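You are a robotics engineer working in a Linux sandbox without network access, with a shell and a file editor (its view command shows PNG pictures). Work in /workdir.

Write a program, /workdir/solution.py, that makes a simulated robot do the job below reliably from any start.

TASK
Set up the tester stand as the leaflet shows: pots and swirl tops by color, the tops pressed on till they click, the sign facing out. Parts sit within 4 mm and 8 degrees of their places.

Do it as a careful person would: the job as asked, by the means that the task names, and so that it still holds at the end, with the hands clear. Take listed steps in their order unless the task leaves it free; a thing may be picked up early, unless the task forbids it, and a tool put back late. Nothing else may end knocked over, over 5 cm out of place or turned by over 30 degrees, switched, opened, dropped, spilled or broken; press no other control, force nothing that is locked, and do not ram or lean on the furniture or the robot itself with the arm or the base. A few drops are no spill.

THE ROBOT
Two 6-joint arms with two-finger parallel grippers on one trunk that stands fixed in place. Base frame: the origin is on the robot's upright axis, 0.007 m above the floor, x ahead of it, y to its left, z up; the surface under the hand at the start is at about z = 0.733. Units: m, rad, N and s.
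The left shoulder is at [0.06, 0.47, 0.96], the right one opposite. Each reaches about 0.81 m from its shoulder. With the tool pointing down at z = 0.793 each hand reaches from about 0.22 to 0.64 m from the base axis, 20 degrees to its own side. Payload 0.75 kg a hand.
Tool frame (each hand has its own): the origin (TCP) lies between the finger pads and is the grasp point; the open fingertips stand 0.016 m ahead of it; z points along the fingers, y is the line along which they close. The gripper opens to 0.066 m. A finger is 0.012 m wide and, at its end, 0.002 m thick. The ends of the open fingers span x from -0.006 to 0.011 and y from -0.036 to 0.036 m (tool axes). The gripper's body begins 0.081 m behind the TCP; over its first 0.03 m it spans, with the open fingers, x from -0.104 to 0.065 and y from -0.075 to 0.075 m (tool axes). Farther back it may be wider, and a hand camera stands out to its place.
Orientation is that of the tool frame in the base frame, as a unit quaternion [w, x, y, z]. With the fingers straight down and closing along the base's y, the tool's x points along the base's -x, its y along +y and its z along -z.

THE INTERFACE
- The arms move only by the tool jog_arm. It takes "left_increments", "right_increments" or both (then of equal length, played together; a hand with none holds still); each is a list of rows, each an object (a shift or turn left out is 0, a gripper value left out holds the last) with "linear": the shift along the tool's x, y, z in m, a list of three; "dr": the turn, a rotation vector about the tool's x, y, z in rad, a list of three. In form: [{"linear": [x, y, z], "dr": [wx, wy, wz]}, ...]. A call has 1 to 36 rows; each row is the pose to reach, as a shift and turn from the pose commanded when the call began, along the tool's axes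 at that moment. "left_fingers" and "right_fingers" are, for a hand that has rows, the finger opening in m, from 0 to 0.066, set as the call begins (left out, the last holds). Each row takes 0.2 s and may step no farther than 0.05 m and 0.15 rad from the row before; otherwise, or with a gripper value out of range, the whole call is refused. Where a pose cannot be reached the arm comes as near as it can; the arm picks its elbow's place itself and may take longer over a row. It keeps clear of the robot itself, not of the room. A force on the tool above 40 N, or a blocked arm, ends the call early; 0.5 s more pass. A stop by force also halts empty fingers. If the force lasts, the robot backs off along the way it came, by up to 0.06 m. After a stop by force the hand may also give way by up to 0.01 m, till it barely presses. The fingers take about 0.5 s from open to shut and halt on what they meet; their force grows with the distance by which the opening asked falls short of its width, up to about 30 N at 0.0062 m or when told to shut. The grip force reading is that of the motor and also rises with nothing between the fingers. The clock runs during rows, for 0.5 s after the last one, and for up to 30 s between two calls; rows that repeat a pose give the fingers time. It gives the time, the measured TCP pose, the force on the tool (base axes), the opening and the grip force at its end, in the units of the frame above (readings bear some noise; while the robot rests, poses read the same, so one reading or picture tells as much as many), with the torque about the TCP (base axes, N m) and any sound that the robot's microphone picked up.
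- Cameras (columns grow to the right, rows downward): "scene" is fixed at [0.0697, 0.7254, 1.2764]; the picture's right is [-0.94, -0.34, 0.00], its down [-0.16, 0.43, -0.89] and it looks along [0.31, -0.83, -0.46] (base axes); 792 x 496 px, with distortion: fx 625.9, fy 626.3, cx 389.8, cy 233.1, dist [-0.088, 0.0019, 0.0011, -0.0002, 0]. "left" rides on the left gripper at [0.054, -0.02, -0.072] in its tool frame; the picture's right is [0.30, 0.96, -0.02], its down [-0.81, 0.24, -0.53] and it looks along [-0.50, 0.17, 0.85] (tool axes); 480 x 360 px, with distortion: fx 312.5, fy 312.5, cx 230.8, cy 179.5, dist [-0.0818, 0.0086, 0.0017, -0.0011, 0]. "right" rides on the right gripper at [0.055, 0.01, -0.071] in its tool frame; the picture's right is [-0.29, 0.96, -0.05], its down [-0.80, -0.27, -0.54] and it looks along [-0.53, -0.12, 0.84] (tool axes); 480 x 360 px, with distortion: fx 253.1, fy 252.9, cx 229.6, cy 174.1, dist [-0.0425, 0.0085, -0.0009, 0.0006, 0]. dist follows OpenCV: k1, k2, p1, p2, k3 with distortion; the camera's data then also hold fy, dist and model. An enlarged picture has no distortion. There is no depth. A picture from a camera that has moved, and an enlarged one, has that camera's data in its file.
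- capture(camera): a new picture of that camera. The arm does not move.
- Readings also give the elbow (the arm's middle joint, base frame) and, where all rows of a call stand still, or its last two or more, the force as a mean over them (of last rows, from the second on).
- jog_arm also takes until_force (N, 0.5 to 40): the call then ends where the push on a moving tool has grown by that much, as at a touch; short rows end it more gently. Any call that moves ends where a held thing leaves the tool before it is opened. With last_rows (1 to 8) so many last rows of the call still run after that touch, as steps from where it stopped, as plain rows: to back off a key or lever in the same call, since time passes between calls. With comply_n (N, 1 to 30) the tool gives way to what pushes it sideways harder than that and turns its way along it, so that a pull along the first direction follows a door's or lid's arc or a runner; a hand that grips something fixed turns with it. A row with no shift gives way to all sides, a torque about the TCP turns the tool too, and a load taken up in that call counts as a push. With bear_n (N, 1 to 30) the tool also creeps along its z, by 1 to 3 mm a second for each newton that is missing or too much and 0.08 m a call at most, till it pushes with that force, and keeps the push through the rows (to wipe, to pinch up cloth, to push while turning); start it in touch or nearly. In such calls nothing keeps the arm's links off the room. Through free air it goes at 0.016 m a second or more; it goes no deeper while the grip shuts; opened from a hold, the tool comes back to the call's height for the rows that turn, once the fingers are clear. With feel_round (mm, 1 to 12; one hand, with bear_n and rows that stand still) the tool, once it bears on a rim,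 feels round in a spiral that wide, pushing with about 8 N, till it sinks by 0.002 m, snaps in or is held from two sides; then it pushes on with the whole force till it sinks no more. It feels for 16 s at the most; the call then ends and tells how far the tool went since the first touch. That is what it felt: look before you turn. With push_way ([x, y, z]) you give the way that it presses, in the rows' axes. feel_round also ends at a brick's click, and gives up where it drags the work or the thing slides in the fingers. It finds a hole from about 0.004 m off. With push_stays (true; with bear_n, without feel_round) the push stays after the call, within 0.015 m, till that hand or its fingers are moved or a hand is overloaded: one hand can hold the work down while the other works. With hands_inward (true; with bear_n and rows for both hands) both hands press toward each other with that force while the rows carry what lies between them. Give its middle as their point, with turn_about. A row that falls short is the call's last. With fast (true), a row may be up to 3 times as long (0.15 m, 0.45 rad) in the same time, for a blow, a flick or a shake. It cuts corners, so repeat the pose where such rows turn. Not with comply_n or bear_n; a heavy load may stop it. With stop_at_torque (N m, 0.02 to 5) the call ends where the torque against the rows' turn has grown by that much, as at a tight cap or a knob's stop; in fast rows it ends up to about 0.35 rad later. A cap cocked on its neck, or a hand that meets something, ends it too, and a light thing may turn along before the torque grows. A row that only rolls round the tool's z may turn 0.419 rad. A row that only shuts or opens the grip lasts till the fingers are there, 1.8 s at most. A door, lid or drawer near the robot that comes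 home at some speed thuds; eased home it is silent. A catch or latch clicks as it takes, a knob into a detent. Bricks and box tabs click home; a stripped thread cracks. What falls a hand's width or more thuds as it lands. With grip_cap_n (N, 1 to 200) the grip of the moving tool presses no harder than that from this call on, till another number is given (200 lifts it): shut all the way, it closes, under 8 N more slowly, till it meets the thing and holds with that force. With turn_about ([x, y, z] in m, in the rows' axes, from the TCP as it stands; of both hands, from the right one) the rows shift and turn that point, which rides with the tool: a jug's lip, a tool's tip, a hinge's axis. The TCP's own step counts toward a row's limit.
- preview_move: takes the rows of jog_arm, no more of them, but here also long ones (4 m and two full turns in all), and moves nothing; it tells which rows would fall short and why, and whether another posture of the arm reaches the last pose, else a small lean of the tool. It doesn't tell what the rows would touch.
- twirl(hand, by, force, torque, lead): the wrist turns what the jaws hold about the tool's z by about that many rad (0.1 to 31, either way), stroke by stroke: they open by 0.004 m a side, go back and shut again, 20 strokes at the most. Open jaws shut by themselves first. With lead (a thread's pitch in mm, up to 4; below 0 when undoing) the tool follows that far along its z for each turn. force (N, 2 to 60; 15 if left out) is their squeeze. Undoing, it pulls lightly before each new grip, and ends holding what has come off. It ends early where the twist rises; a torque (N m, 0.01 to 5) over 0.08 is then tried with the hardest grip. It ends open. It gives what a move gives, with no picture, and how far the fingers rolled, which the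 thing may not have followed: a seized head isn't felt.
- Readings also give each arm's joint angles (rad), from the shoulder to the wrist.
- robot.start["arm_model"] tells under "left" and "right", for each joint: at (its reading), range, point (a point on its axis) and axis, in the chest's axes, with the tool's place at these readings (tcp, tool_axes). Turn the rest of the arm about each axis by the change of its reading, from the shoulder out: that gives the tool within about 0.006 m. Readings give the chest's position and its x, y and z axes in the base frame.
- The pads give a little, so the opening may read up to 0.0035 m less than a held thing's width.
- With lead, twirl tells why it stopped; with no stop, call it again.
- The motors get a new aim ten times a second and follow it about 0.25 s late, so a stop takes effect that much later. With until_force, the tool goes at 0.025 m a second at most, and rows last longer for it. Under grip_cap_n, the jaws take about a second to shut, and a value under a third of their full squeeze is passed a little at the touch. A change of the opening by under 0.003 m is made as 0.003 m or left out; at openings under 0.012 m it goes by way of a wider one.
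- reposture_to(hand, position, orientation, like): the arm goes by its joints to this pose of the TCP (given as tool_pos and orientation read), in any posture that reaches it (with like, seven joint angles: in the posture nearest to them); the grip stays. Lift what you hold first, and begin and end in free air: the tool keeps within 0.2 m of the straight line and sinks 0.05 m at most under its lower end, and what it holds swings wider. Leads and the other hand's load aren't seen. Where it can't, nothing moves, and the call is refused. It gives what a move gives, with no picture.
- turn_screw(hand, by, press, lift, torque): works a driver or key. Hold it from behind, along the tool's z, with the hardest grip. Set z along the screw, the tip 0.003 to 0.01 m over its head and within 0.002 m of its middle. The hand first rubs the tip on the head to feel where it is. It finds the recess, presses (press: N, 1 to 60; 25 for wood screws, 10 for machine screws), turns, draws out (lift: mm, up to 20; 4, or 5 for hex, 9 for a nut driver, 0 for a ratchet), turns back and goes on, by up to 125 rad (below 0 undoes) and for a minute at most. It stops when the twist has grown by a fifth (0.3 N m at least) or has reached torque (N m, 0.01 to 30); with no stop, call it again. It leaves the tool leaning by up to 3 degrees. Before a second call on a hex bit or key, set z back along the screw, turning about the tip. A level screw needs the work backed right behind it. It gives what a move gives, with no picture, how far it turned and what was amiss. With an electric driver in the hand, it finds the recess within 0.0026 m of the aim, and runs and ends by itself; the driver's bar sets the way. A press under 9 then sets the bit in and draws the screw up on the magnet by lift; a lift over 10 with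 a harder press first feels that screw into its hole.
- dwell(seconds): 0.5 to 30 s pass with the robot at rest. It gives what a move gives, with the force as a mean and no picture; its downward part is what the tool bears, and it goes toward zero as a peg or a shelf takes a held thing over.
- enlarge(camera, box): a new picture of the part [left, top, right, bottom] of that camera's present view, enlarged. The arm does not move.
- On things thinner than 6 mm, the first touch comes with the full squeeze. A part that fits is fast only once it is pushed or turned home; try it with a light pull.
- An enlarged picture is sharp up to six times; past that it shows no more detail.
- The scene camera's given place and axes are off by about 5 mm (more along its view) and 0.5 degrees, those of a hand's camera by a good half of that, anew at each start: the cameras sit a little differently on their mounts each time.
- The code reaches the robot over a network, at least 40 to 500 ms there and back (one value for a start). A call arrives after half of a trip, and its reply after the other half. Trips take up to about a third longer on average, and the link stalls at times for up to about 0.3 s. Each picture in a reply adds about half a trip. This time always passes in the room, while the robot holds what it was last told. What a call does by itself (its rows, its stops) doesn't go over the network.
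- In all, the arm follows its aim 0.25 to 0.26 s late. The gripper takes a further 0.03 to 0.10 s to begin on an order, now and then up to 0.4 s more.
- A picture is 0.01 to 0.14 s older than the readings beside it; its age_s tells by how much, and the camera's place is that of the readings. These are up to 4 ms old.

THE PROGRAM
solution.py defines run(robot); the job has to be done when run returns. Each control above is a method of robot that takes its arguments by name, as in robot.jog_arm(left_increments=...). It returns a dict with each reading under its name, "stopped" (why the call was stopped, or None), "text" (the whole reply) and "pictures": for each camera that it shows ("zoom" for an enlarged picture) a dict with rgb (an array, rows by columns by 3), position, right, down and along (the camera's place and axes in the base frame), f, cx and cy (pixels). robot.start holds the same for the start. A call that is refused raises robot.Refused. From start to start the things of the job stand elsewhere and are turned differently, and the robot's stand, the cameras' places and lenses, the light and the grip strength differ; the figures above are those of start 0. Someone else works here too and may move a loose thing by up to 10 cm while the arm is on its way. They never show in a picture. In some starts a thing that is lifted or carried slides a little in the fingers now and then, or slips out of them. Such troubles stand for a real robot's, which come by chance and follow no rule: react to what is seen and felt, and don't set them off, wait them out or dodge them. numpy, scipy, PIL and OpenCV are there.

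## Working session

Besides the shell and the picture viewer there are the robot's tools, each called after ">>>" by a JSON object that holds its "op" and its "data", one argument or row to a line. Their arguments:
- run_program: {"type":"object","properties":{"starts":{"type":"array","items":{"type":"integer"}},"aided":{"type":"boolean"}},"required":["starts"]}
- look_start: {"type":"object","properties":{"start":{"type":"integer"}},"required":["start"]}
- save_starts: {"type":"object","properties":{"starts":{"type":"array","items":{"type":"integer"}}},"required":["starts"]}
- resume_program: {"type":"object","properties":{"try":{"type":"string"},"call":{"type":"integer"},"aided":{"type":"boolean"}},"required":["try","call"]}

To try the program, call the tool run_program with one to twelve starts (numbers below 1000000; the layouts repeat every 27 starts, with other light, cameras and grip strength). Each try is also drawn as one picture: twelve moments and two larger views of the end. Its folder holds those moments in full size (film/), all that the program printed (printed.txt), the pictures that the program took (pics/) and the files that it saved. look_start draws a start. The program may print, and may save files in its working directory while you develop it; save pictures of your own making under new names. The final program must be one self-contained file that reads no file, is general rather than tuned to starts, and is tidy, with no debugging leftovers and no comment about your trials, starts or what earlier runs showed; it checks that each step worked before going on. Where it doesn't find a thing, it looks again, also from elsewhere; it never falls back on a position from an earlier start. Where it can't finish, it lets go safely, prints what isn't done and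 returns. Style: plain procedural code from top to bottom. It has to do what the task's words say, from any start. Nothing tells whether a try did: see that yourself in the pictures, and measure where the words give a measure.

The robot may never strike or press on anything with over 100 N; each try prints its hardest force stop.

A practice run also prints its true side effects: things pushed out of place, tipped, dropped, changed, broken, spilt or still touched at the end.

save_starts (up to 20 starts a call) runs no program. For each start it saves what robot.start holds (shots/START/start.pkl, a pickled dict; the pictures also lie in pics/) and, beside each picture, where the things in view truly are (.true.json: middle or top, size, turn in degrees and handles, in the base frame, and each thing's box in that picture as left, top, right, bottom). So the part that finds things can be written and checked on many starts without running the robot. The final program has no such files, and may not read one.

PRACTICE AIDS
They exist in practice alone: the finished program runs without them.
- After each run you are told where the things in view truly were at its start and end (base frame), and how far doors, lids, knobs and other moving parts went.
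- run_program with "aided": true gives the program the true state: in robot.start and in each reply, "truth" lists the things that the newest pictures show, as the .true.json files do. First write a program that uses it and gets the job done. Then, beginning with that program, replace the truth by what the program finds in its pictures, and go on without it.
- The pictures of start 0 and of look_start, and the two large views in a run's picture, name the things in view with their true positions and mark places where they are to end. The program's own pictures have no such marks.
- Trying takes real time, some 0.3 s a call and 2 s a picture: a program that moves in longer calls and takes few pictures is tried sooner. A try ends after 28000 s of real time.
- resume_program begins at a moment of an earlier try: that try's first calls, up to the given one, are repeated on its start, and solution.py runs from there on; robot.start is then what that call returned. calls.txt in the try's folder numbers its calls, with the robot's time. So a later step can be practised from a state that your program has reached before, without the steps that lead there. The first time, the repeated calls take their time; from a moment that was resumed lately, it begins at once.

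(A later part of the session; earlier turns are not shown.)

```bash
cd /workdir && cat src/f_plan.py src/g_find.py
```

```text
# ---------------------------------------------------------------- room for the hand

def make_solids():
    rings = [lathe([(22, DECK + 7)], PITCH * index, RING_Y)[::4] for index in range(-2, 3)]
    return {"pot": lathe([(17, 0), (17, 10), (17, 20), (10, 25)])[::3],
            "top": lathe([(17, 0), (17, 10), (15, 18), (11, 27), (3, 36)])[::3],
            "sign": grid(np.linspace(-0.5, 0.5, 11) * SIGN_WIDTH, [0], np.linspace(0, SIGN_HEIGHT, 10)),
            "stand": np.vstack([grid(np.linspace(-150, 150, 26), np.linspace(-55, 55, 8), [DECK]), *rings,
                                grid(np.linspace(-65, 65, 12), [SLOT_Y - 6, SLOT_Y + 6], [SLOT_TOP])])}


SOLIDS = make_solids()
# The gripper as boxes in the tool frame, in mm: ranges of x, |y| and z. A finger's y counts from its pad.
FINGER_BOXES = np.array([[[-4, 11], [0, 5], [8, 16]], [[-8, 13], [0, 11], [-4, 8]], [[-13, 16], [0, 16], [-16, -4]],
                         [[-24, 26], [0, 20], [-45, -16]], [[-32, 32], [0, 24], [-70, -45]]])
BODY_BOXES = np.array([[[-38, 35], [-80, 80], [-115, -66]], [[30, 70], [-40, 40], [-115, -70]],
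                       [[-115, -30], [-30, 30], [-160, -88]], [[-45, 45], [-45, 45], [-230, -110]]])
GRIPPER = np.vstack([grid(*np.linspace(*box.T, 3).T) for box in (*FINGER_BOXES, *FINGER_BOXES * [[1], [-1], [1]], *BODY_BOXES)])


def solid(name):
    p, R = pose(name)
    return p + scaled(SOLIDS[kind(name)]) @ R.T


def obstacles(*but):
    """Points on everything that stands on the table."""
    return np.vstack([world["clutter"]] + [solid(name) for name in things if name in SHAPES
                                           and name not in but and things[name]["on"] not in HANDS])


def gripper(p, R):
    """Points on a gripper at this pose."""
    return p + (GRIPPER * MM - PINCH) @ R.T


def in_the_way(hand):
    """The obstacles, the other hand and what that holds."""
    held = arms[OTHER[hand]]["holds"]
    return np.vstack([obstacles(), gripper(*tool(OTHER[hand]))] + ([solid(held)] if held else []))


def clearance(p, R, opening, points, load=()):
    """For each of the poses, the gap between the gripper and the points or the table."""
    boxes = np.vstack([FINGER_BOXES * MM + [[0], [opening / 2], [0]], BODY_BOXES * MM, *load])
    middles, halves = boxes.mean(axis=2) - PINCH, np.diff(boxes)[..., 0] / 2
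    gaps = []
    for place, axes in zip(np.broadcast_to(p, (len(R), 3)), R):
        near = (points[norm(points - place) < 0.2] - place) @ axes
        near[:, 1] = np.abs(near[:, 1])
        beyond = np.abs(near[:, None] - middles) - halves
        lowest = place[2] + middles @ [axes[2, 0], -abs(axes[2, 1]), axes[2, 2]] - halves @ np.abs(axes[2])
        gaps.append(np.min(norm(np.maximum(beyond, 0)) + np.minimum(beyond.max(axis=2), 0),
                           initial=lowest.min() - value("table")[0] + 0.01))
    return np.array(gaps)


def strain(hand, p, R):
    """How awkward the poses are: a stretched arm, a straight wrist, a joint near its stop."""
    q, (low, high) = inverse(hand, p, R), arms[hand]["limits"] + value(hand + " joints")
    margin = np.minimum(q - low, high - q).min(axis=-1)
    terms = [(0.9 - q[..., 2]) / 0.4, (0.5 - np.abs(q[..., 4])) / 0.15, (0.1 - margin) / 0.05, np.abs(q[..., 3]) / 1.2,
             np.abs(q[..., 5]) / 3]
    return np.where((q[..., 2] < 0.34) | (margin < 0.02), NEVER, np.sum(np.maximum(terms, 0) ** 2, axis=0))


def trouble(hand, p, R, opening, points, room=0.012):
    """Strain and want of room for each of the poses."""
    p = np.broadcast_to(p, (len(R), 3))
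    cost = strain(hand, p, R)
    able = cost < 12
    gaps = clearance(p[able], R[able], opening, points)
    cost[able] += 6 * np.maximum(1 - gaps / room, 0) ** 2 + 10 * (gaps < 0)
    return np.where(able, cost, NEVER)


def leaning(azimuth, lean):
    """Tool axes that point down, and by the lean toward the azimuth."""
    return about(2, azimuth) @ about(1, np.pi - lean)


def travel(hand, p, R, fingers=None):
    """Goes to the pose, over whatever is in the way."""
    arm, points = arms[hand], in_the_way(hand)
    here, axes = tool(hand)
    load = []
    if arm["holds"]:
        held = (solid(arm["holds"]) - tool(hand)[0]) @ tool(hand)[1] + PINCH
        load = [[np.c_[held.min(axis=0), held.max(axis=0)]]]
    ways = []
    for level in min(here[2], p[2]) + np.array([0, 0.03, 0.06, 0.1, 0.15, 0.2]):
        path = route(hand, [(np.maximum(here, [-9, -9, level]), axes), (np.maximum(p, [-9, -9, level]), R), (p, R)], 0.03)
        places, turns = zip(*(forward(hand, q)[:2] for q in path))
        gaps = clearance(np.array(places), turns, max(fingers or 0, arm["opening"]), points, load)
        ways.append((gaps.min(), path))
        if gaps.min() > min(0.025, gaps[0] - MM, gaps[-1] - MM):
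            break
    follow(hand, max(ways, key=lambda way: way[0])[1], fingers)


def park(hand):
    p = np.array([0.31, 0.44 * SIDE[hand], value("table")[0] + 0.26])
    if norm(tool(hand)[0] - p) > 0.04:
        travel(hand, p, leaning(0, 0))


def aim(hand, target, distance, turn=0, lean=0):
    """Takes a picture of the target, with the hand turned and leaning about as wished (degrees)."""
    offset, mount = arms[hand]["mount"]
    turns, leans, distances = grid(turn + np.arange(-40, 41, 20), np.arange(-30, 51, 10), distance * np.array([1, 1.2, 1.5])).T
    R = leaning(heading(target - arms[hand]["shoulder"]) + np.radians(turns), np.radians(leans))
    p = target - R @ offset - distances[:, None] * (R @ mount @ [0, -0.15, 1])
    cost = trouble(hand, p, R, WIDE, in_the_way(hand), 0.06) + 100 * (p[:, 2] < value("table") + 0.1)
    best = np.argmin(cost + ((turns - turn) / 20) ** 2 + ((leans - lean) / 15) ** 2 + 10 * distances / distance)
    travel(hand, p[best], R[best], None if arms[hand]["holds"] else WIDE)
    return snap(hand)


# ---------------------------------------------------------------- finding things

def patches(view, colour, height, widths):
    """The middles, at this height, of the patches of a colour that no known thing accounts for."""
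    drawn, labels = draw(view)
    known = grow(np.array([each["level"] > 0 for each in drawn])[labels], 3) | view["black"]
    mask = np.uint8((view["tints"][colour] > 0.09) & (view["nearest"] == colour) & ~known)
    mask = cv2.morphologyEx(cv2.morphologyEx(mask, cv2.MORPH_OPEN, np.ones((2, 2))), cv2.MORPH_CLOSE, np.ones((5, 5)))
    lens, axes = pose(view["camera"], view["posture"])
    middles = []
    for contour in cv2.findContours(mask, cv2.RETR_EXTERNAL, cv2.CHAIN_APPROX_SIMPLE)[0]:
        moments = cv2.moments(cv2.convexHull(contour))
        if moments["m00"] > 80:
            p = ground(view, np.array([moments["m10"], moments["m01"]]) / moments["m00"], scaled(height))
            width = np.sqrt(moments["m00"]) * (p - lens) @ axes[:, 2] / view["f"][0] / MM
            if widths[0] < width < widths[1] and 0.1 < p[0] < 0.9 and abs(p[1]) < 0.7:
                middles.append(p)
    return middles


def guess_stand(view):
    """Rows of patches in the rings' colours and spacing."""
    heights = [DECK + 4 + 10 * sum(is_seated(name) for name in pair) for pair in zip(POTS, TOPS)]
    spots = [(colour, p[:2]) for colour in range(5) for p in patches(view, colour, heights[colour], (25, 70))]
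    for (first, a), (last, b) in itertools.combinations(spots, 2):
        step = (b - a) / max(last - first, 1)
        if last - first >= 3 and abs(norm(step) / scaled(PITCH) - 1) < 0.2:
            count = len({colour for colour, p in spots if norm(a + (colour - first) * step - p) < 0.015})
            R = about(2, heading(step))
            if count >= 4:
                yield count / 5, np.r_[a + (2 - first) * step, value("table")] - scaled(RING_Y) * R[:, 1], R


def on_table(name, p, R):
    """Puts the thing on the table, with the slack that it has there."""
    if name == "stand":
        put(name, "table", p, R, leeway([10, 10, 0], [0, 0, 4]))
    elif name == "sign":
        put(name, "table", p, R, leeway([10, 10, 1], [1, 0.5, 8]))
    elif R[2, 2] > 0.99 and p[2] < value("table") + 0.005:
        put(name, "table", np.r_[p[:2], value("table")], EYE, leeway([10, 10, 0], 0))
    else:
        put(name, "table", p, R, leeway([10, 10, 3], 12))


def likeness(view, name, p, R):
    """The score and the refined pose of a thing that is tried out near this pose."""
    kept = dict(things), world["mean"].copy(), world["cov"].copy(), dict(world["slots"])
    on_table(name, p, R)
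    score, shift, area = (each.sum(axis=0) for each in match(view, name, 0.015))
    things.clear()
    things.update(kept[0])
    world.update(mean=kept[1], cov=kept[2], slots=kept[3])
    if area < (0.003 if name == "sign" else 0.0006):
        return 0, p, R
    pixel = project(view, pose(view["camera"], view["posture"]), p)[0]
    return score, ground(view, pixel + shift, p[2] - value("table")), R


def guess_sign(view):
    for p in patches(view, GREEN, 6 + SIGN_HEIGHT / 2, (50, 140)):
        foot, away = p - scaled(SIGN_HEIGHT / 2) * UP, heading(p - pose(view["camera"], view["posture"])[0])
        yield max((likeness(view, "sign", foot, about(2, away + np.radians(turn))) for turn in range(-150, -29, 15)),
                  key=lambda guess: guess[0])


def guess_part(view, name, fallen):
    """Patches that look more like this part than like the other part of its colour."""
    colour = COLOURS.index(name.split()[0])
    lying = [about(2, turn) @ about(1, np.pi / 2) for turn in np.arange(12) * np.pi / 6] + [about(1, np.pi)]
    for floor in (0, DECK)[:1 + fallen]:
        for p in patches(view, colour, floor + 14, (22, 55)):
            if (floor > 0) != over_stand(p):
                continue
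            poses = [(p + scaled(-14 * UP + [0, RADIUS, 25][int(round(1 - R[2, 2]))] * UP - 13 * R[:, 2] * [1, 1, 0]), R)
                     for R in [EYE] + lying * fallen]
            best = {each: max((likeness(view, each, *at) for at in poses), key=lambda guess: guess[0])
                    for each in (POTS[colour], TOPS[colour]) if each == name or not is_seated(each)}
            if max(best, key=lambda each: best[each][0]) == name:
                yield best[name]


def over_stand(p):
    foot, R = pose("stand")
    return bool((np.abs((p - foot) @ R)[:2] < scaled([150, 55])).all())


def is_seated(name):
    return name in things and things[name]["on"] == "stand"


def find(name, views, fallen=False):
    """Puts the thing where most of the pictures show it, if its outline fits there."""
    family = {each: things.pop(each) for each in list(things) if name in (each, things[each]["on"])}
    guesses = [(*guess, view) for view in views for guess in (
        guess_stand(view) if name == "stand" else guess_sign(view) if name == "sign" else guess_part(view, name, fallen))]
    log("guesses", name, [(round(float(g[0]), 2), np.round(g[1][:2], 2).tolist(), int(round(g[2][2, 2]))) for g in guesses])  # DEBUG
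    things.update(family)
    guesses = [guess for guess in guesses if guess[0] > (0.7 if name == "sign" else 0.76)]
    support = [score / 10 + sum((other[0] - 0.7) ** 2 for other in guesses if norm(other[1] - p) < 0.03)
               for score, p, _, _ in guesses]
    for index in np.argsort(support)[::-1][:4]:
        _, p, R, view = guesses[index]
        on_table(name, p, R)
        if sight(view, name, True):
            return True
        if name not in family:
            del things[name]
    return False


def map_clutter(views):
    """Other coloured things: columns on the table through which hardly any picture shows white."""
    points = grid(np.arange(0.2, 0.9, 0.01), np.arange(-0.7, 0.7, 0.01), value("table") + np.linspace(0.01, 0.13, 7))
    seen, bare = np.zeros((2, len(points)))
    for view in views:
        drawn, labels = draw(view)
        known = grow(np.array([each["name"] in SHAPES for each in drawn])[labels], 4)
        strange = cv2.morphologyEx(np.uint8((view["tints"][:DARK].max(axis=0) > 0.15) & ~known), cv2.MORPH_CLOSE, np.ones((11, 11)))
        pixels, depth = project(view, pose(view["camera"], view["posture"]), points)
        marks = pixels_at(np.where(view["black"], 0, 2 - strange), pixels, 0) * (depth > 0.03)
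        seen, bare = seen + (marks == 1), bare + (marks == 2)
    taken = np.logical_and.accumulate(((seen >= 2) & (bare < seen / 4)).reshape(-1, 7), axis=1)
    world["clutter"] = points[taken.ravel()]


def take_stock(views):
    """Finds everything in the first pictures. They are gone through twice, the second time from a better guess."""
    spreads = {name: np.sqrt(world["cov"].diagonal()[slot]) for name, slot in world["slots"].items()}
    if not find("stand", views):
        raise Setback("the stand is nowhere to be seen")
    for view in views:
        study(view, [view["camera"].replace("camera", "fingers")])
    world["lost"] = {name: pose("stand")[0] for name in PARTS if not find(name, views)}
    spreads.update({name: things[name]["slack"] for name in things})
    for name, spread in spreads.items():
        believe(name, value(name), spread)
    for view in views:
        study(view, [view["camera"].replace("camera", "fingers")])
    world.update(field=cv2.convexHull(np.float32(obstacles()[:, :2])), home=pose("stand"))
    map_clutter(views)
    log("stock", value("table"), value("size"), *[err(n) for n in ("stand", "sign")], list(world["lost"]))  # DEBUG


def sweep(shift=0):
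    """Pictures of the whole table by each hand in turn."""
    views = []
    for hand in HANDS:
        park(OTHER[hand])
        for x, y, distance, turn, lean in ((0.58, 0.33, 0.42, 0, 0), (0.55, 0.22, 0.36, 50, 0), (0.34, 0.28, 0.4, 20, -20),
                                           (0.45, 0, 0.38, 0, -10), (0.47, 0.05, 0.3, -40, 20), (0.47, 0, 0.3, 40, 10)):
            target = np.r_[x + shift, (y + shift) * SIDE[hand], value("table")]
            views.append(aim(hand, target, distance, turn * SIDE[hand], lean))
    return views


def nearer_hand(p):
    return min(HANDS, key=lambda hand: norm(p - arms[hand]["shoulder"]) + bool(arms[hand]["holds"]))


def lose(name):
    """Notes that the thing has to be looked for."""
    world["lost"][name] = pose(name)[0]
    if name != "stand":
        del things[name]


def search(name):
    """Looks round the place where the thing was last, and then all over the table."""
    last, views = np.r_[world["lost"][name][:2], value("table")], []
    hand, found = nearer_hand(last), False
    world["searches"].append(name)
    if world["searches"].count(name) % 3:
        park(OTHER[hand])
        views = [aim(hand, last, 0.3, turn, -5) for turn in (-30, 30)]
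        found = find(name, views, True)
    if not found:
        views += sweep(0.02 * (len(world["searches"]) % 3 - 1))
        if not find(name, views, True):
            raise Setback(f"the {name} is nowhere to be seen")
    for view in views:
        study(view, [name])
    del world["lost"][name]
    world["clutter"] = world["clutter"][norm(world["clutter"][:, None] - solid(name)).min(axis=1) > 0.025]
    log("found", err(name))  # DEBUG


def look(view, *names):
    """Takes in a picture that must show the named things."""
    held = [arm["holds"] for arm in arms.values() if arm["holds"] in POTS + TOPS]
    for name in held:
        doubt(name, leeway([0.4, 0.1, 0.4], [0.3, 1, 0.3]))
    seen = study(view, [*names, *held])
    log("look", *[f"{err(n)} {n in seen} {view['notes'][n]['score']:.2f} chi{view['notes'][n].get('chi', -1):.0f};" for n in [*names, *held]], [n for n in ("stand", "sign") if n in seen and n not in names])  # DEBUG
    for name in names:
        if name not in seen:
            lose(name)
            raise Setback(f"the {name} is not where it was")


def facing(hand, foot, axes):
    """The turn of the hand, in degrees, that lets its camera see the print of a sign at this pose."""
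    askew = np.degrees(heading(about(2, -heading(foot - arms[hand]["shoulder"])) @ axes[:, 1]))
    return (askew - np.clip(askew, -35, 35)) * (abs(askew) < 145)


def in_place(name):
    (p, R), (foot, axes) = pose(name), seat(name)
    return norm(p - foot) < 3.5 * MM and R[2, 2] > np.cos(np.radians(7)) and (name != "sign" or R[:, 1] @ axes[:, 1] > 0.99)


def views_of_seat(name):
    foot, axes = seat(name)
    hands = sorted(HANDS, key=lambda hand: norm(foot - 0.3 * axes[:, 1] * (name == "sign") - arms[hand]["shoulder"]))
    for hand, turn in itertools.product(hands, (0, 30)):
        if not arms[hand]["holds"]:
            park(OTHER[hand])
            yield aim(hand, foot + 0.03 * UP, 0.26, turn * SIDE[hand] + facing(hand, foot, axes) * is_seated("sign"), 10)


def check_seats(names, views=()):
    """Looks, from several sides if need be, whether the parts sit right; any that doesn't is to be done anew."""
    seen = set()
    for view in itertools.chain(views, views_of_seat(names[-1])):
        seen.update(study(view, ["stand", *names]))
        log("check", "stand" in seen, *[f"{err(n)} {n in seen} {view['notes'][n]['score']:.2f} off{np.round((pose(n)[0] - seat(n)[0]) @ seat(n)[1] * 1000, 1)};" for n in names])  # DEBUG
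        names = [name for name in names if not (seen >= {"stand", name} and in_place(name))]
        if not names:
            return
    for name in names if "stand" in seen else ["stand"]:
        if name in seen:
            on_table(name, *pose(name))
        else:
            lose(name)
    raise Setback(f"the {names[0]} is not seen to sit right")
```

```bash
cd /workdir && cat src/h_parts.py src/i_sign.py
```

```text
# ---------------------------------------------------------------- pots and tops

GRIP_HEIGHT = {"pot": 15.5, "top": 7.5}
LEANS = np.radians([-135, -90, -45, -35, 0, 10, 20, 28, 36, 45, 55, 90, 135])  # between the tool and the part's axis
HANDLING = 4  # the cost of taking a thing up once more


def gape():
    """The opening that passes a pot or a top."""
    return scaled(2 * RADIUS) + 0.012


def grasp(hand, name, foot, axes, lean):
    """The least troublesome way to hold the part at this pose with this lean: cost, pinch point, tool axes."""
    p = foot + scaled(GRIP_HEIGHT[kind(name)]) * axes[:, 2]
    R = (about(2, heading(axes[:, 2])) @ about(1, np.arccos(np.clip(axes[2, 2], -1, 1)))
         @ leaning(np.arange(24) * np.pi / 12, lean))
    R = R[(np.abs(R[:, 2, 1]) < 0.2) & (R[:, 2, 2] < -0.5)]
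    if not len(R):
        return NEVER, p, EYE
    points = obstacles(name)
    points = points[(norm((points - p)[:, :2]) > scaled(25)) | (points[:, 2] > p[2] + scaled(1))]
    cost = trouble(hand, p, R, gape(), points) + 2 * (R[:, 2, 2] + 1)
    return cost.min(), p, R[cost.argmin()]


def free_spots(name):
    """Clear places on the table, between the things that were found on it."""
    spots = grid(np.arange(0.2, 0.7, 0.03), np.arange(-0.33, 0.34, 0.03), value("table"))
    spots = spots[[cv2.pointPolygonTest(world["field"], tuple(spot[:2].tolist()), False) > 0 for spot in spots]]
    room = np.minimum(norm(spots[:, None, :2] - obstacles(name)[:, :2]).min(axis=1), 0.08)
    chosen = []
    for index in np.argsort(0.1 * np.abs(spots[:, 1]) - room):
        if room[index] > 0.045 and all(norm(spots[index] - spot) > 0.05 for spot in chosen):
            chosen.append(spots[index])
    return chosen[:30]


def ways_to_rest(name, spot):
    """The part's poses at the spot: upright, and for one that has fallen over also on its side."""
    lying = about(2, heading(spot - arms[nearer_hand(spot)]["shoulder"])) @ about(1, -np.pi / 2)
    return [(spot, EYE)] + [(spot + scaled(RADIUS * UP - 13 * lying[:, 2]), lying)] * bool(pose(name)[1][2, 2] < 0.7)


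def plan(name):
    """The hand and lean to take the part with, and where to set it down: None for its seat, or a pose on the
    table from which it can go on, in the other hand or the right way up."""
    holds = list(itertools.product(HANDS, LEANS))
    places = [pose(name), seat(name)]
    costs = [[grasp(hand, name, *place, lean)[0] for hand, lean in holds] for place in places]
    holder = things[name]["on"]
    if holder in HANDS:
        nearest = LEANS[np.abs(LEANS - lean_in(holder)).argmin()]
        costs[0] = [0 if hold == (holder, nearest) else NEVER for hold in holds]
    if np.add(*costs).min() > np.min(costs, axis=1).sum() + HANDLING:
        places += [place for spot in free_spots(name) for place in ways_to_rest(name, spot)]
        costs += [[grasp(hand, name, *place, lean)[0] for hand, lean in holds] for place in places[2:]]
    costs = np.array(costs)
    hops = (costs[:, None] + costs).min(axis=2) + HANDLING
    to_go = np.where(np.arange(len(places)) == 1, 0, NEVER)
    for _ in range(3):
        to_go = np.minimum(to_go, (hops + to_go).min(axis=1))
    goal = 1 + np.argmin((hops[0] + to_go)[1:])
    log("plan", name, holds[np.argmin(costs[0] + costs[goal])], goal, places[goal][0], costs[[0, goal], np.argmin(costs[0] + costs[goal])], to_go[0])  # DEBUG
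    if to_go[0] >= NEVER:
        raise Setback(f"there is no way to bring the {name} to its place")
    return *holds[np.argmin(costs[0] + costs[goal])], places[goal] if goal > 1 else None


def in_hand(hand):
    """The held thing's foot and axes, seen from the pinch point in the tool's axes."""
    (p, R), (foot, axes) = tool(hand), pose(arms[hand]["holds"])
    return R.T @ (foot - p), R.T @ axes


def lean_in(hand):
    axis = in_hand(hand)[1][:, 2]
    return np.arctan2(-axis[0], -axis[2])


def has_hold(hand, name):
    opening = arms[hand]["opening"]
    return 0.8 * MM < opening < 18 * MM if name == "sign" else abs(opening - scaled(2 * RADIUS) + 2 * MM) < 6 * MM


def pick(hand, name, lean):
    park(OTHER[hand])
    _, p, R = grasp(hand, name, *pose(name), lean)
    travel(hand, p + 0.042 * UP, R, gape())
    for height, tolerance in ((0.018, 2 * MM), (0, 1.2 * MM)):
        look(snap(hand), name)
        planned, p = p, pose(name)[0] + scaled(GRIP_HEIGHT[kind(name)]) * pose(name)[1][:, 2]
        if norm(p - planned) > 0.008:
            raise Setback(f"the {name} has been moved")
        servo(hand, p + height * UP, R, tolerance, tolerance + height / 6)
    if norm(tool(hand)[0] - p) > 0.004:
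        raise Setback(f"the fingers did not get round the {name}")
    grip(hand, 0)
    if not has_hold(hand, name):
        lose(name)
        raise Setback(f"the fingers missed the {name}")
    (p, R), (foot, axes) = tool(hand), pose(name)
    off_centre = (foot + scaled(GRIP_HEIGHT[kind(name)]) * axes[:, 2] - p) @ R[:, 1]
    put(name, hand, foot - off_centre * R[:, 1], axes, leeway([4, 0.5, 4], [3, 12, 3]), leeway([0.7, 0.4, 0.7], 1.5))
    arms[hand]["holds"] = name
    rise(hand, 0.04)
    look(snap(hand))


def carrying(hand, foot, axes, R):
    """The tool pose, near the axes R, that holds the part at this foot and along these axes' z."""
    offset, held = in_hand(hand)
    R = rot(np.cross(R @ held[:, 2], axes[:, 2])) @ R
    return foot - R @ offset, R


def hover(hand, foot, axes):
    """Brings the held part a little over this pose; gives the tool's axes."""
    cost, _, R = grasp(hand, arms[hand]["holds"], foot, axes, lean_in(hand))
    if cost >= NEVER:
        raise Setback(f"the {arms[hand]['holds']} can't be set down as it is held")
    p, R = carrying(hand, foot, axes, R)
    park(OTHER[hand])
    travel(hand, p + 0.03 * UP, R)
    return R


def let_go(hand, opening):
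    arms[hand]["holds"] = None
    bear(hand, joints(hand), 0 * UP)
    grip(hand, opening)


def step_back(hand):
    p, R = tool(hand)
    follow(hand, route(hand, [(p + 0.03 * UP, R), (p + 0.04 * UP - 0.025 * R[:, 2], R)], 0.012))


def set_aside(hand, name, foot, axes):
    R = hover(hand, foot, axes)
    look(snap(hand))
    p, R = carrying(hand, foot, axes, R)
    servo(hand, p + MM * UP, R, 4 * MM, tries=6)
    on_table(name, *pose(name))
    let_go(hand, gape())
    step_back(hand)
    look(snap(hand), name)


def put_down(hand):
    """Sets what the hand holds on a clear place of the table."""
    name = arms[hand]["holds"]
    spots = free_spots(name)
    park(OTHER[hand])
    if name == "sign":
        spot = min(spots[:10], key=lambda spot: abs(norm((spot - arms[hand]["shoulder"])[:2]) - 0.55))
        R = leaning(heading(spot - arms[hand]["shoulder"]), 0.8) @ about(2, np.pi / 2)
        lowest = min((solid(name) - tool(hand)[0]) @ tool(hand)[1] @ R[2])
        travel(hand, spot + (0.06 - lowest) * UP, R)
        move(hand, spot - lowest * UP, R, 0.005)
        lose(name)
        let_go(hand, WIDE)
        step_back(hand)
    else:
        places = [place for spot in spots for place in ways_to_rest(name, spot)]
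        set_aside(hand, name, *min(places, key=lambda place: grasp(hand, name, *place, lean_in(hand))[0]))


def press(hand, p, R):
    """Pushes straight down, harder and harder, till the top clicks."""
    arm, sideways = arms[hand], np.zeros(3)
    for force in range(10, 44, 3):
        here, axes = tool(hand)
        if clicked(hand) or norm(arm["force"]) > 32 or (force > 16 and here[2] > p[2] + 3 * MM):
            break
        step = joint_step(hand, joints(hand), (p - here) * [1, 1, 0], rotvec(R @ axes.T))
        bear(hand, joints(hand) + step, sideways - force * UP)
        sideways += arm["force"] * [0.5, 0.5, 0]
        log("press", force, np.round((tool(hand)[0] - p) * 1000, 1), arm["force"])  # DEBUG


def clicked(hand):
    return "snap" in arms[hand]["heard"] or "click" in arms[hand]["heard"]


def on_stand(name):
    put(name, "stand", *seat(name), leeway(3, 6), leeway([0.7, 0.7, 0.4], 0.7))


def set_in(hand, name):
    """Sets a pot into its ring, or presses a top on to its pot."""
    below = [name.replace("top", "pot")] * (name in TOPS)
    R = hover(hand, *seat(name))
    look(snap(hand), "stand")
    foot, axes = seat(name)
    for pot in below:
        foot[:2] = pose(pot)[0][:2]
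    p, level = carrying(hand, foot, axes, R)
    if norm((p - tool(hand)[0])[:2]) > 0.012 or norm(rotvec(level @ R.T)) > 0.12:
        raise Setback(f"the {name} or the stand has shifted")
    arms[hand]["heard"] = ""
    servo(hand, p + (0.007 if below else 0.0105) * UP, level, 0.8 * MM)
    servo(hand, p + 0.002 * UP, level, 2.5 * MM, tries=4, sink=5 * MM)
    doubt("stand", leeway([0.3, 0.3, 0], [0, 0, 0.1]))
    if below:
        press(hand, p, level)
    if clicked(hand):
        world["pressed"].add(name)
    elif tool(hand)[0][2] > p[2] + 0.005 or (below and name not in world["pressed"]):
        raise Setback(f"the {name} did not go home")
    on_stand(name)
    let_go(hand, gape() - 0.002)
    step_back(hand)
    check_seats([name], [snap(hand)])


def advance_part(name):
    """Moves the part once, to its seat or to a place on the way."""
    hand, lean, aside = plan(name)
    if not arms[hand]["holds"]:
        pick(hand, name, lean)
        if abs(lean_in(hand) - lean) > 0.1:
            aside = plan(name)[2]
    if aside:
        set_aside(hand, name, *aside)
    else:
        set_in(hand, name)


# ---------------------------------------------------------------- the sign

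SLIT = 0.032  # the opening that passes the sign
RAILS = 16  # how deep it stands in its holder, in mm
# A hold on the sign: the hand, the place along the top edge in mm, the lean in the sign's plane, the way round.
HOLDS = list(itertools.product(HANDS, (-42, 0, 42), np.radians([-65, -50, -35, -18, 0, 18, 35, 50, 65]), (0, np.pi)))
TILTS = np.radians(np.arange(0, 45, 2))  # out of the sign's plane; it lies to the pads once it is lifted


def sign_grasp(hold, foot, axes, tilt=0):
    """The tool's pose. Tilted fingers take less of the sign; else they would lever it hard against its rails."""
    _, along, lean, way = hold
    place = [along, 0, SIGN_HEIGHT - np.interp(tilt, [0.1, 0.2], [17, 13 - 1.5 * world["pulls"]])]
    return foot + axes @ scaled(place), axes @ about(0, tilt) @ about(1, np.pi + lean) @ about(2, way)


def hold_costs(foot, axes, tilt=0):
    """How troublesome each of the holds is with the sign at this pose."""
    costs = []
    for hand in HANDS:
        p, R = map(np.array, zip(*(sign_grasp(hold, foot, axes, tilt) for hold in HOLDS if hold[0] == hand)))
        costs += list(trouble(hand, p, R, SLIT, obstacles("sign"), 0.02) + 0.3 * strain(hand, p + 0.025 * UP * (tilt == 0), R))
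    askew = np.array([abs(along) / 42 + lean ** 2 for _, along, lean, _ in HOLDS])
    return costs + 10 * tilt * askew + (max(tilt - 0.05, 0) / 0.085) ** 2


def meetings():
    """For each two holds: how troublesome it is to pass the sign from one to the other, and the best pose for it."""
    poses = [(np.r_[x, y, value("table") + 0.125], about(2, turn))
             for x, y, turn in grid([0.31, 0.38], [-0.06, 0, 0.06], [-np.pi / 2, np.pi / 2])]
    costs, leftward = np.transpose([hold_costs(*each) for each in poses]), np.array([axes[1, 0] for _, axes in poses])
    p, R = map(np.array, zip(*(sign_grasp(hold, 2 * UP, EYE) for hold in HOLDS)))
    pairs = np.full((len(HOLDS), len(HOLDS), len(poses)), NEVER)
    for first, (hand, along, _, _) in enumerate(HOLDS):
        apart = SIDE[hand] * np.array([(along - other[1]) * (other[0] != hand) for other in HOLDS])
        for second, gap in zip(np.flatnonzero(apart), clearance(p[apart != 0], R[apart != 0], 0, gripper(p[first], R[first]))):
            if gap > 0.015:
                pairs[first, second] = costs[first] + costs[second] + 0.1 / gap + NEVER * (apart[second] * leftward < 0)
    return pairs.min(axis=2) + HANDLING, [[poses[index] for index in row] for row in pairs.argmin(axis=2)]


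def plan_sign():
    """The tilt to take the sign with, and each hold that it is to be in, with the pose to bring it to."""
    holder = things["sign"]["on"]
    takes = np.array([[0 if hold == arms[holder]["hold"] else NEVER for hold in HOLDS]] if holder in HANDS else
                     [hold_costs(*pose("sign"), tilt) for tilt in TILTS])
    to_go = hold_costs(*seat("sign")) + [abs(along) / 100 + lean ** 2 for _, along, lean, _ in HOLDS]
    chains = [[(hold, None)] for hold in HOLDS]
    if (takes + to_go).min() > takes.min() + to_go.min() + HANDLING:
        passes, poses = meetings()
        for _ in range(3):
            nexts, costs = (passes + to_go).argmin(axis=1), (passes + to_go).min(axis=1)
            chains = [[(HOLDS[now], poses[now][then])] + chains[then] if costs[now] < to_go[now] else chains[now]
                      for now, then in enumerate(nexts)]
            to_go = np.minimum(to_go, costs)
    tilt, first = np.unravel_index(np.argmin(takes + to_go), takes.shape)
    log("plan sign", round(np.degrees(TILTS[tilt])), [(h[0], h[1], round(np.degrees(h[2])), round(h[3])) for h, _ in chains[first]], f"take {takes[tilt, first]:.1f} rest {to_go[first]:.1f}")  # DEBUG
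    if takes[tilt, first] + to_go[first] >= NEVER:
        raise Setback("there is no way to bring the sign to its slot")
    return TILTS[tilt], chains[first]


def draw_out(hand, p, foot, axes):
    """Pulls the sign up out of its holder, harder while it sticks. Tilted fingers hold it askew, and it would jump
    in them as it comes free; so on the way it is tipped toward them as far as the rails allow."""
    arm, rails = arms[hand], foot + scaled(RAILS) * UP
    first, R = tool(hand)
    force, last, askew = 3, -0.003, max(np.arcsin(R[:, 2] @ axes[:, 1]) - 0.05, 0)
    for _ in range(16):
        here, now = tool(hand)
        risen = norm(np.cross(here - rails, axes[:, 0])) - norm(np.cross(first - rails, axes[:, 0]))
        log("pull", np.round([force, risen * 1000], 1), np.round((here - p) @ axes * 1000, 1), arm["force"], arm["opening"], np.round(np.degrees(np.arcsin(now[:, 2] @ axes[:, 1]))))  # DEBUG
        if risen > scaled(RAILS + 6) and arm["opening"] < 3.5 * MM:
            return True
        force, last = max(force + 360 * (last + 0.003 - risen), 0), risen
        if force > 12:
            break
        tip = min(0.8 * MM / max(scaled(RAILS) - risen, 2 * MM), askew / 1.4) * axes[:, 0]
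        goal = rails + rot(tip) @ (p - rails + (first[2] - p[2] + risen + 0.003) * UP + (arm["opening"] / 2 - MM) * axes[:, 1])
        step = joint_step(hand, joints(hand), goal - here, rotvec(rot(-0.4 * tip) @ R @ now.T), 0.015)
        bear(hand, joints(hand) + step, force * UP + 3 * axes[:, 1] * (arm["opening"] > 3.5 * MM))
    return False


def lay_in(hand, foot, axes):
    put("sign", hand, foot, axes, leeway([8, 1, 8], [1, 8, 1]), leeway([5, 0.8, 5], [0.5, 4, 0.5]))


def face_sign(hand, foot, axes, turn=0):
    return aim(hand, foot + 0.04 * UP, 0.28, turn + facing(hand, foot, axes), 10)


def take_sign(hold, tilt):
    """Takes the sign from where it stands, or from the other hand."""
    hand, giver = hold[0], things["sign"]["on"]
    if giver not in HANDS:
        park(OTHER[hand])
        for turn in (-20, 20):
            look(face_sign(hand, *pose("sign"), turn), "sign")
    p, R = sign_grasp(hold, *pose("sign"), tilt)
    travel(hand, p + 0.045 * UP, R, SLIT)
    servo(hand, p + 0.026 * UP, R, 4 * MM, 7 * MM, tries=4)
    servo(hand, p, R, 2 * MM, 1.8 * MM)
    if norm(tool(hand)[0] - p) > 0.006:
        raise Setback("the fingers did not get round the sign")
    grip(hand, 0)
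    if not has_hold(hand, "sign") or tool(hand)[0][2] > p[2] + 0.004:
        raise Setback("the fingers have no good hold on the sign")
    (offset, turn), standing = sign_grasp(hold, 0, EYE), pose("sign")
    axes = tool(hand)[1] @ turn.T
    lay_in(hand, tool(hand)[0] - axes @ offset, axes)
    arms[hand].update(holds="sign", hold=hold)
    if giver in HANDS:
        let_go(giver, SLIT)
        step_back(giver)
    elif draw_out(hand, p, *standing):
        move(hand, p + 0.055 * UP - 0.12 * tilt * standing[1][:, 1], tool(hand)[1])
    else:
        world["pulls"] = (world["pulls"] + 1) % 4
        move(hand, p, R, 0.004)
        on_table("sign", *standing)
        let_go(hand, SLIT)
        raise Setback("the sign sticks")


def measure_hold(hand, view):
    """Finds how the sign lies in the fingers, also if it has swung round in them."""
    (p, R), (foot, axes) = tool(hand), pose("sign")
    for swing in rot(np.outer(np.radians([15, -15, 30, -30, 45, -45, 60, -60, 0]), R[:, 1])):
        if "sign" in study(view, ["sign"]):
            return True
        lay_in(hand, p + swing @ (foot - p), swing @ axes)
    return False


def gauge_sign(hand):
    """Shows the print to the other hand's camera, and notes which of the holds the hand has."""
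    other, p = OTHER[hand], np.r_[0.36, 0.1 * SIDE[hand], value("table") + 0.25]
    R = about(2, heading(p - arms[other]["shoulder"]) + 0.35 * SIDE[other] - np.pi / 2) @ about(0, -0.5)
    park(other)
    travel(hand, p, R @ leaning(arms[hand]["hold"][3], 0))
    middle = solid("sign").mean(axis=0)
    seen = [measure_hold(hand, aim(other, middle, 0.24, turn * SIDE[other], 10)) for turn in (-5, 40)]
    log("pinch on sign", seen, -in_hand(hand)[0] @ in_hand(hand)[1] / scaled(1), np.degrees(lean_in(hand)), err("sign"))  # DEBUG
    if not any(seen):
        raise Setback("the sign is not seen in the fingers")
    park(other)
    p, R = tool(hand)
    grasps = {hold: sign_grasp(hold, *pose("sign")) for hold in HOLDS if hold[0] == hand}
    arms[hand]["hold"] = min(grasps, key=lambda hold: norm(grasps[hold][0] - p) + norm(rotvec(grasps[hold][1].T @ R)))


def holding_sign(hand, foot, axes):
    """The tool pose that holds the sign at this pose."""
    offset, held = in_hand(hand)
    return foot - axes @ held.T @ offset, axes @ held.T


def slot_in(hand):
    depth = scaled(SLOT_TOP - DECK)
    p, R = holding_sign(hand, *seat("sign"))
    travel(hand, p + (depth + 0.018) * UP, R)
    look(face_sign(OTHER[hand], *seat("sign")), "stand")
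    look(snap(hand))
    (p, R), (offset, held) = holding_sign(hand, *seat("sign")), in_hand(hand)
    if norm((p - tool(hand)[0])[:2]) > 0.015 or norm(rotvec(R.T @ tool(hand)[1])) > 0.12:
        raise Setback("the sign or the stand has shifted")
    corners = offset + np.outer([-0.5, 0.5], scaled(SIGN_WIDTH) * held[:, 0])
    servo(hand, p + (depth + 0.004) * UP, R, marks=corners)
    servo(hand, p, R, 2 * MM, tries=7, sink=6 * MM, marks=corners)
    if tool(hand)[0][2] > p[2] + depth / 2:
        raise Setback("the sign did not go into its slot")
    on_stand("sign")
    let_go(hand, SLIT)
    step_back(hand)


def advance_sign():
    """Moves the sign once: out of its holder, into the other hand or into its slot."""
    holder = things["sign"]["on"]
    if holder in HANDS:
        gauge_sign(holder)
    tilt, [(hold, meeting), *later] = plan_sign()
    if holder not in HANDS:
        take_sign(hold, tilt)
    elif meeting:
        travel(holder, *holding_sign(holder, *meeting))
        take_sign(later[0][0], 0)
    else:
        slot_in(holder)
```

```bash
cd /workdir && cat src/j_stand.py src/k_run.py src/z_debug.py; cat tools/pr.py tools/lk.py tools/off.py; ls runs | tail -30; df -h /workdir | tail -1
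```

```text
# ---------------------------------------------------------------- the stand

FAR = 0.725  # from a shoulder: up to here a ring can be served
ASTRIDE = 0.028  # the opening that passes the slot's walls


def remoteness(name, stand=None):
    return min(norm((seat(name, stand)[0] - arm["shoulder"])[:2]) for arm in arms.values())


def plan_drag():
    """The hand, the place on the slot's walls, the tool's axes and the pull that bring the rings nearest,
    while the stand keeps clear of other things and close to where it was."""
    (foot, axes), (home, home_axes) = pose("stand"), world["home"]
    others, options = obstacles("stand", *filter(is_seated, PARTS)), []
    R = axes @ leaning(*grid([0, np.pi], np.radians([-50, -35, -18, 0, 18, 35, 50])).T)
    for hand, along in itertools.product(HANDS, (-50, -25, 0, 25, 50)):
        place = scaled([along, SLOT_Y, SLOT_TOP - 8])
        costs, lever = trouble(hand, foot + axes @ place, R, ASTRIDE, obstacles(), 0.005), axes @ place * [1, 1, 0]
        for way, length in grid(np.arange(16) * np.pi / 8, [0.015, 0.03, 0.04, 0.05]):
            pull = length * about(2, way)[:, 0]
            turn = rot(np.cross(lever, pull) / (lever @ lever + scaled(100) ** 2))  # it trails behind the fingers
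            there = foot + lever + pull - turn @ lever, turn @ axes
            room = (np.abs((others - there[0]) @ there[1])[:, :2] - scaled([150, 55])).max(axis=1).min(initial=1)
            near = norm(there[0] - home) < 0.04 and there[1][:, 0] @ home_axes[:, 0] > np.cos(np.radians(20))
            if near and room > 0.015 and costs.min() < 10 and not arms[hand]["holds"]:
                worst = max(FAR - 0.02, *(remoteness(name, there) for name in POTS))
                options.append((worst + 0.1 * length + 0.002 * costs.min(), hand, place, R[costs.argmin()], pull))
    if not options:
        raise Setback("the stand is out of reach and can't be drawn nearer")
    log("plan drag", min(options, key=lambda option: option[0]))  # DEBUG
    return min(options, key=lambda option: option[0])[1:]


def drag_stand():
    if norm(pose("stand")[0] - world["home"][0]) > 0.05:
        world["home"] = pose("stand")
    hand, place, R, pull = plan_drag()
    planned = pose("stand")[0] + pose("stand")[1] @ place
    park(OTHER[hand])
    travel(hand, planned + 0.04 * UP, R, ASTRIDE)
    look(snap(hand), "stand")
    p = pose("stand")[0] + pose("stand")[1] @ place
    if norm(p - planned) > 0.008:
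        raise Setback("the stand has been moved")
    servo(hand, p + 0.018 * UP, R, 2 * MM, 5 * MM, tries=5)
    servo(hand, p, R, 2 * MM)
    grip(hand, 0)
    if arms[hand]["opening"] < 0.006:
        raise Setback("the fingers missed the stand")
    for share in np.linspace(0, 1, int(norm(pull) / 0.008) + 2)[1:]:
        servo(hand, p + share * pull, R, 3 * MM, 3 * MM, tries=3)
    lose("stand")
    let_go(hand, ASTRIDE)
    step_back(hand)


# ---------------------------------------------------------------- the job

def recover():
    """Notes what the hands have lost and brings them into free air."""
    for hand, arm in arms.items():
        if arm["holds"] and not has_hold(hand, arm["holds"]):
            lose(arm["holds"])
            arm["holds"] = None
        if tool(hand)[0][2] < value("table") + (0.17 if arm["holds"] else 0.235):
            bear(hand, joints(hand), 0 * UP)
            if not arm["holds"] and arm["opening"] < gape() - 0.003:
                grip(hand, min(gape(), arm["opening"] + 0.02))
            rise(hand, 0.04)
        if not arm["in_step"]:
            fall_in_step(hand)


def next_part(setbacks):
    """The part to work on, in the leaflet's order: pots, tops, sign. Far rings come first, so that the hand need
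    not reach over full ones, but parts that give trouble wait."""
    for step in (POTS, TOPS, ["sign"]):
        left = [name for name in step if not is_seated(name)]
        if left:
            held = [arm["holds"] for arm in arms.values()]
            return min(left, key=lambda name: (setbacks.count(name) // 4, name not in held,
                                               remoteness(name) > FAR, -remoteness(name)))
    return None


def work_on(name, failures):
    """Does the next thing that brings the part toward its seat."""
    for hand, arm in arms.items():
        if arm["holds"] in POTS + TOPS and (arm["holds"] != name or failures % 4 == 3):
            put_down(hand)
            if name in TOPS:
                check_seats([name.replace("top", "pot")])
    if name in world["lost"]:
        search(name)
    elif name == "sign":
        advance_sign()
    elif remoteness(name) > FAR + 0.005 * (failures + world["drags"]):
        world["drags"] += 1
        drag_stand()
    else:
        advance_part(name)


def do_the_job(troubles):
    setbacks, shaken, name = [], True, None
    for _ in range(100):
        try:
            if shaken:
                recover()
            shaken = False
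            if "stand" not in things:
                take_stock(world.pop("first views", []) + sweep(0.02 * (len(setbacks) % 3)))
            if "stand" in world["lost"]:
                search("stand")
            name = next_part(setbacks)
            if name is None:
                check_seats(TOPS + ["sign"])
                return True
            work_on(name, setbacks.count(name))
        except troubles as setback:
            print("Setback:", setback)
            log("SETBACK", name, setback)  # DEBUG
            setbacks.append(name)
            shaken = True
            if setbacks.count(name) >= 10:
                break
    return False


def clear_hands(troubles):
    """Sets down what is still held and takes both hands away from the work."""
    for attempt in range(4):
        try:
            if attempt:
                recover()
            for hand in HANDS:
                if arms[hand]["holds"]:
                    put_down(hand)
                park(hand)
            return
        except troubles as setback:
            print("Setback:", setback)


def run(robot):
    set_up(robot)
    world["first views"] = [develop(hand, robot.start["pictures"][hand]) for hand in HANDS]
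    troubles = Setback, robot.Refused
    done = do_the_job(troubles)
    clear_hands(troubles)
    missing = [name for name in PARTS if not is_seated(name)] or ["the last check"]
    print("The tester stand is set up." if done else "Not done: " + ", ".join(missing))


# DEBUG-BEGIN
import copy, pickle, time
DBG = {"out": None, "t": 0, "views": [], "truth": {}, "calls": 0, "n": 0}
np.set_printoptions(linewidth=200, suppress=True, precision=3)


def log(*a):
    if DBG["out"] is None:
        DBG["out"] = open("out.txt", "w")
    print(f"[{DBG['t']:.0f} #{DBG['calls']}]", *a, file=DBG["out"], flush=True)


def log_play(hand, reply):
    DBG["t"] = reply["t"]
    DBG["calls"] += 1
    extra = {k: v for k, v in reply.items() if not k.startswith(("left", "right", "chest", "text", "pictures", "truth")) and v is not None and k != "t"}
    if extra:
        log("EVENT", hand, extra)
    with open("moves.txt", "a") as f:
        print(DBG["calls"], reply["t"], hand, np.round(tool(hand)[0] * 1000, 1), np.round((arms[hand]["command"] - arms[hand]["reading"]) * 1000), arms[hand]["force"], arms[hand]["opening"], reply[hand + "_grip_force"], np.round(joints(hand), 2), file=f)


def note(view, name, **what):
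    view.setdefault("notes", {}).setdefault(name, {}).update(what)


def snap(hand):
    reply = world["robot"].capture(camera=hand)
    DBG["calls"] += 1
    for t in reply.get("truth") or []:
        DBG["truth"][t["name"].replace("tester ", "").replace("swirl ", "")] = dict(t, call=DBG["calls"])
    picture = dict(reply["pictures"][hand])
    picture["rgb"] = cv2.imencode(".png", picture["rgb"])[1]
    with open("looks.pkl", "ab") as f:
        pickle.dump({"call": DBG["calls"], "hand": hand, "picture": picture, "truth": DBG["truth"], "arms": arms, "things": things,
                     "world": {k: v for k, v in world.items() if k != "robot"}, "start": None if DBG["n"] else world["robot"].start}, f)
    DBG["n"] += 1
    return develop(hand, reply["pictures"][hand])


def err(name):
    t = DBG["truth"].get(name)
    if t is None or name not in things:
        return "-"
    p, R = pose(name)
    c = p + R[:, 2] * scaled({"pot": 12.5, "top": 18, "sign": 52.5, "stand": 22}[kind(name)])
    yaw = f" yaw{(np.degrees(heading(R[:, 0])) - t['yaw'] + 180) % 360 - 180:.1f}" if name in ("sign", "stand") else ""
    return f"{name} err{np.round((c - t['centre']) * 1000, 1).tolist()} tilt {np.degrees(np.arccos(min(1, R[2, 2]))):.1f}/{t['tilt']}{yaw}" + ("" if t["call"] == DBG["calls"] else " (old)")
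# DEBUG-END
import sys,glob,re
for d in sorted(sum((glob.glob(f'/workdir/runs/{r}_start*') for r in sys.argv[1:]),[])):
    print('==',d[-11:]); row=[]; name=''; first=''
    for l in open(d+'/out.txt'):
        m=re.search(r"plan (\w+) top \('(\w)\w+', np.float64\(([-\d.e]+)",l)
        if m: name=f"{m[1]:6s} {m[2]} {float(m[3])*57.3:3.0f}"
        m=re.search(r'press (\d+) \[(.*?)\] \[(.*?)\]',l)
        if m:
            p=list(map(float,m[2].split())); f=list(map(float,m[3].split())); row.append(f"{f[2]:.0f}N:{p[2]:.1f}({(p[0]**2+p[1]**2)**.5:.0f})")
        elif 'snap' in l: row.append('SNAP')
        elif row and ('check' in l or 'SETB' in l or 'look' in l): print(name,*row); row=[]
# lk.py cols zoom run:call,call ... : re-run looks offline with overlay (wanted = held + stand + things near the tool)
exec(open('/workdir/tools/off.py').read())
ims=[];lab=[]
for a in sys.argv[3:]:
    if a=='-p': continue
    d,cs=a.split(':'); L={l['call']:l for l in looks('runs/'+d.replace('_','_start'))}
    for c in cs.split(','):
        l=L[int(c)]; v=restore(l); p=tool(l['hand'])[0]
        W=[n for n in SHAPES if n in things and (n in('stand','sign') or things[n]['on'] in HANDS or norm((pose(n)[0]-p)[:2])<.04)]
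        seen=study(v,W); print(d,c,*[f"{err(n)} {n in seen} {v['notes'][n]['score']:.2f} n{len(v['notes'][n].get('miss',[]))} chi{v['notes'][n].get('chi',-1):.0f};" for n in W])
        ims.append(overlay(v,float(sys.argv[2]),'-p' in sys.argv)); lab.append(d+' '+c)
cv2.imwrite('tmp/m.png',mont(ims,int(sys.argv[1]),labels=lab))
import sys,glob,pickle,copy,time; sys.path.insert(0,'/workdir/tools')
from mont import mont
exec(compile(''.join(open(f).read() for f in sorted(glob.glob('/workdir/src/[a-z]_*.py'))),'/workdir/solution.py','exec'))
VERB=[0]
def log(*a):
    if VERB[0]: print(*a)
def looks(d):
    L=[]
    with open(d+'/looks.pkl','rb') as f:
        while True:
            try: L.append(pickle.load(f))
            except EOFError: return L
class Rob: pass
def pic_of(l): return dict(l['picture'],rgb=cv2.imdecode(l['picture']['rgb'],1))
def restore(l):
    for a,k in((arms,'arms'),(things,'things'),(world,'world')): a.clear(); a.update(copy.deepcopy(l[k]))
    DBG['truth']=l['truth']; DBG['calls']=l['call']
    return develop(l['hand'],pic_of(l))
def survey_views(L):
    r=Rob(); r.start=L[0]['start']; set_up(r); V=[develop(h,r.start['pictures'][h]) for h in HANDS]
    for l in L:
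        for h in HANDS: arms[h].update(reading=l['arms'][h]['reading'],opening=l['arms'][h]['opening'])
        V.append(develop(l['hand'],pic_of(l)))
    DBG['truth']={k:dict(t,call=0) for k,t in L[-1]['truth'].items()}; DBG['calls']=0
    return V
def overlay(v,z=2,poly=False):
    im=cv2.resize(np.clip(v['rgb'][...,::-1]*220,0,255).astype(np.uint8),None,fx=z,fy=z,interpolation=cv2.INTER_CUBIC)
    P=lambda a:tuple(np.round((a+.5)*z-.5).astype(int).tolist())
    if poly:
        for e in draw(v)[0][1:]:
            for pl in e['polygons']: cv2.polylines(im,[np.int32(np.round((pl+.5)*z-.5))],True,(255,255,0),1)
    for n,d in v.get('notes',{}).items():
        if 'pixels' in d:
            for p,nn,m,f,s in zip(d['pixels'],d['normals'],d['miss'],d['found'],d['sigma']):
                cv2.circle(im,P(p),1,(255,0,255) if f and abs(m)<1.3*s else (0,0,0),-1)
                if f: cv2.line(im,P(p),P(p+m*nn),(255,0,255))
            cv2.putText(im,f"{d['score']:.2f} {d.get('chi',-1):.0f}",P(d['pixels'].max(0)),0,.4,(0,0,160))
    return im
011_start7
012_start11
012_start12
012_start4
012_start7
013_start11
013_start12
013_start7
014_start12
014_start7
015_start12
015_start7
016_start12
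016_start7
017_start12
017_start2
017_start3
017_start7
018_start0
018_start12
018_start2
018_start3
018_start7
019_start1
019_start2
019_start3
019_start5
019_start6
019_start8
020_start8
/dev/vda        252G  3.3G   78G   4% /
```

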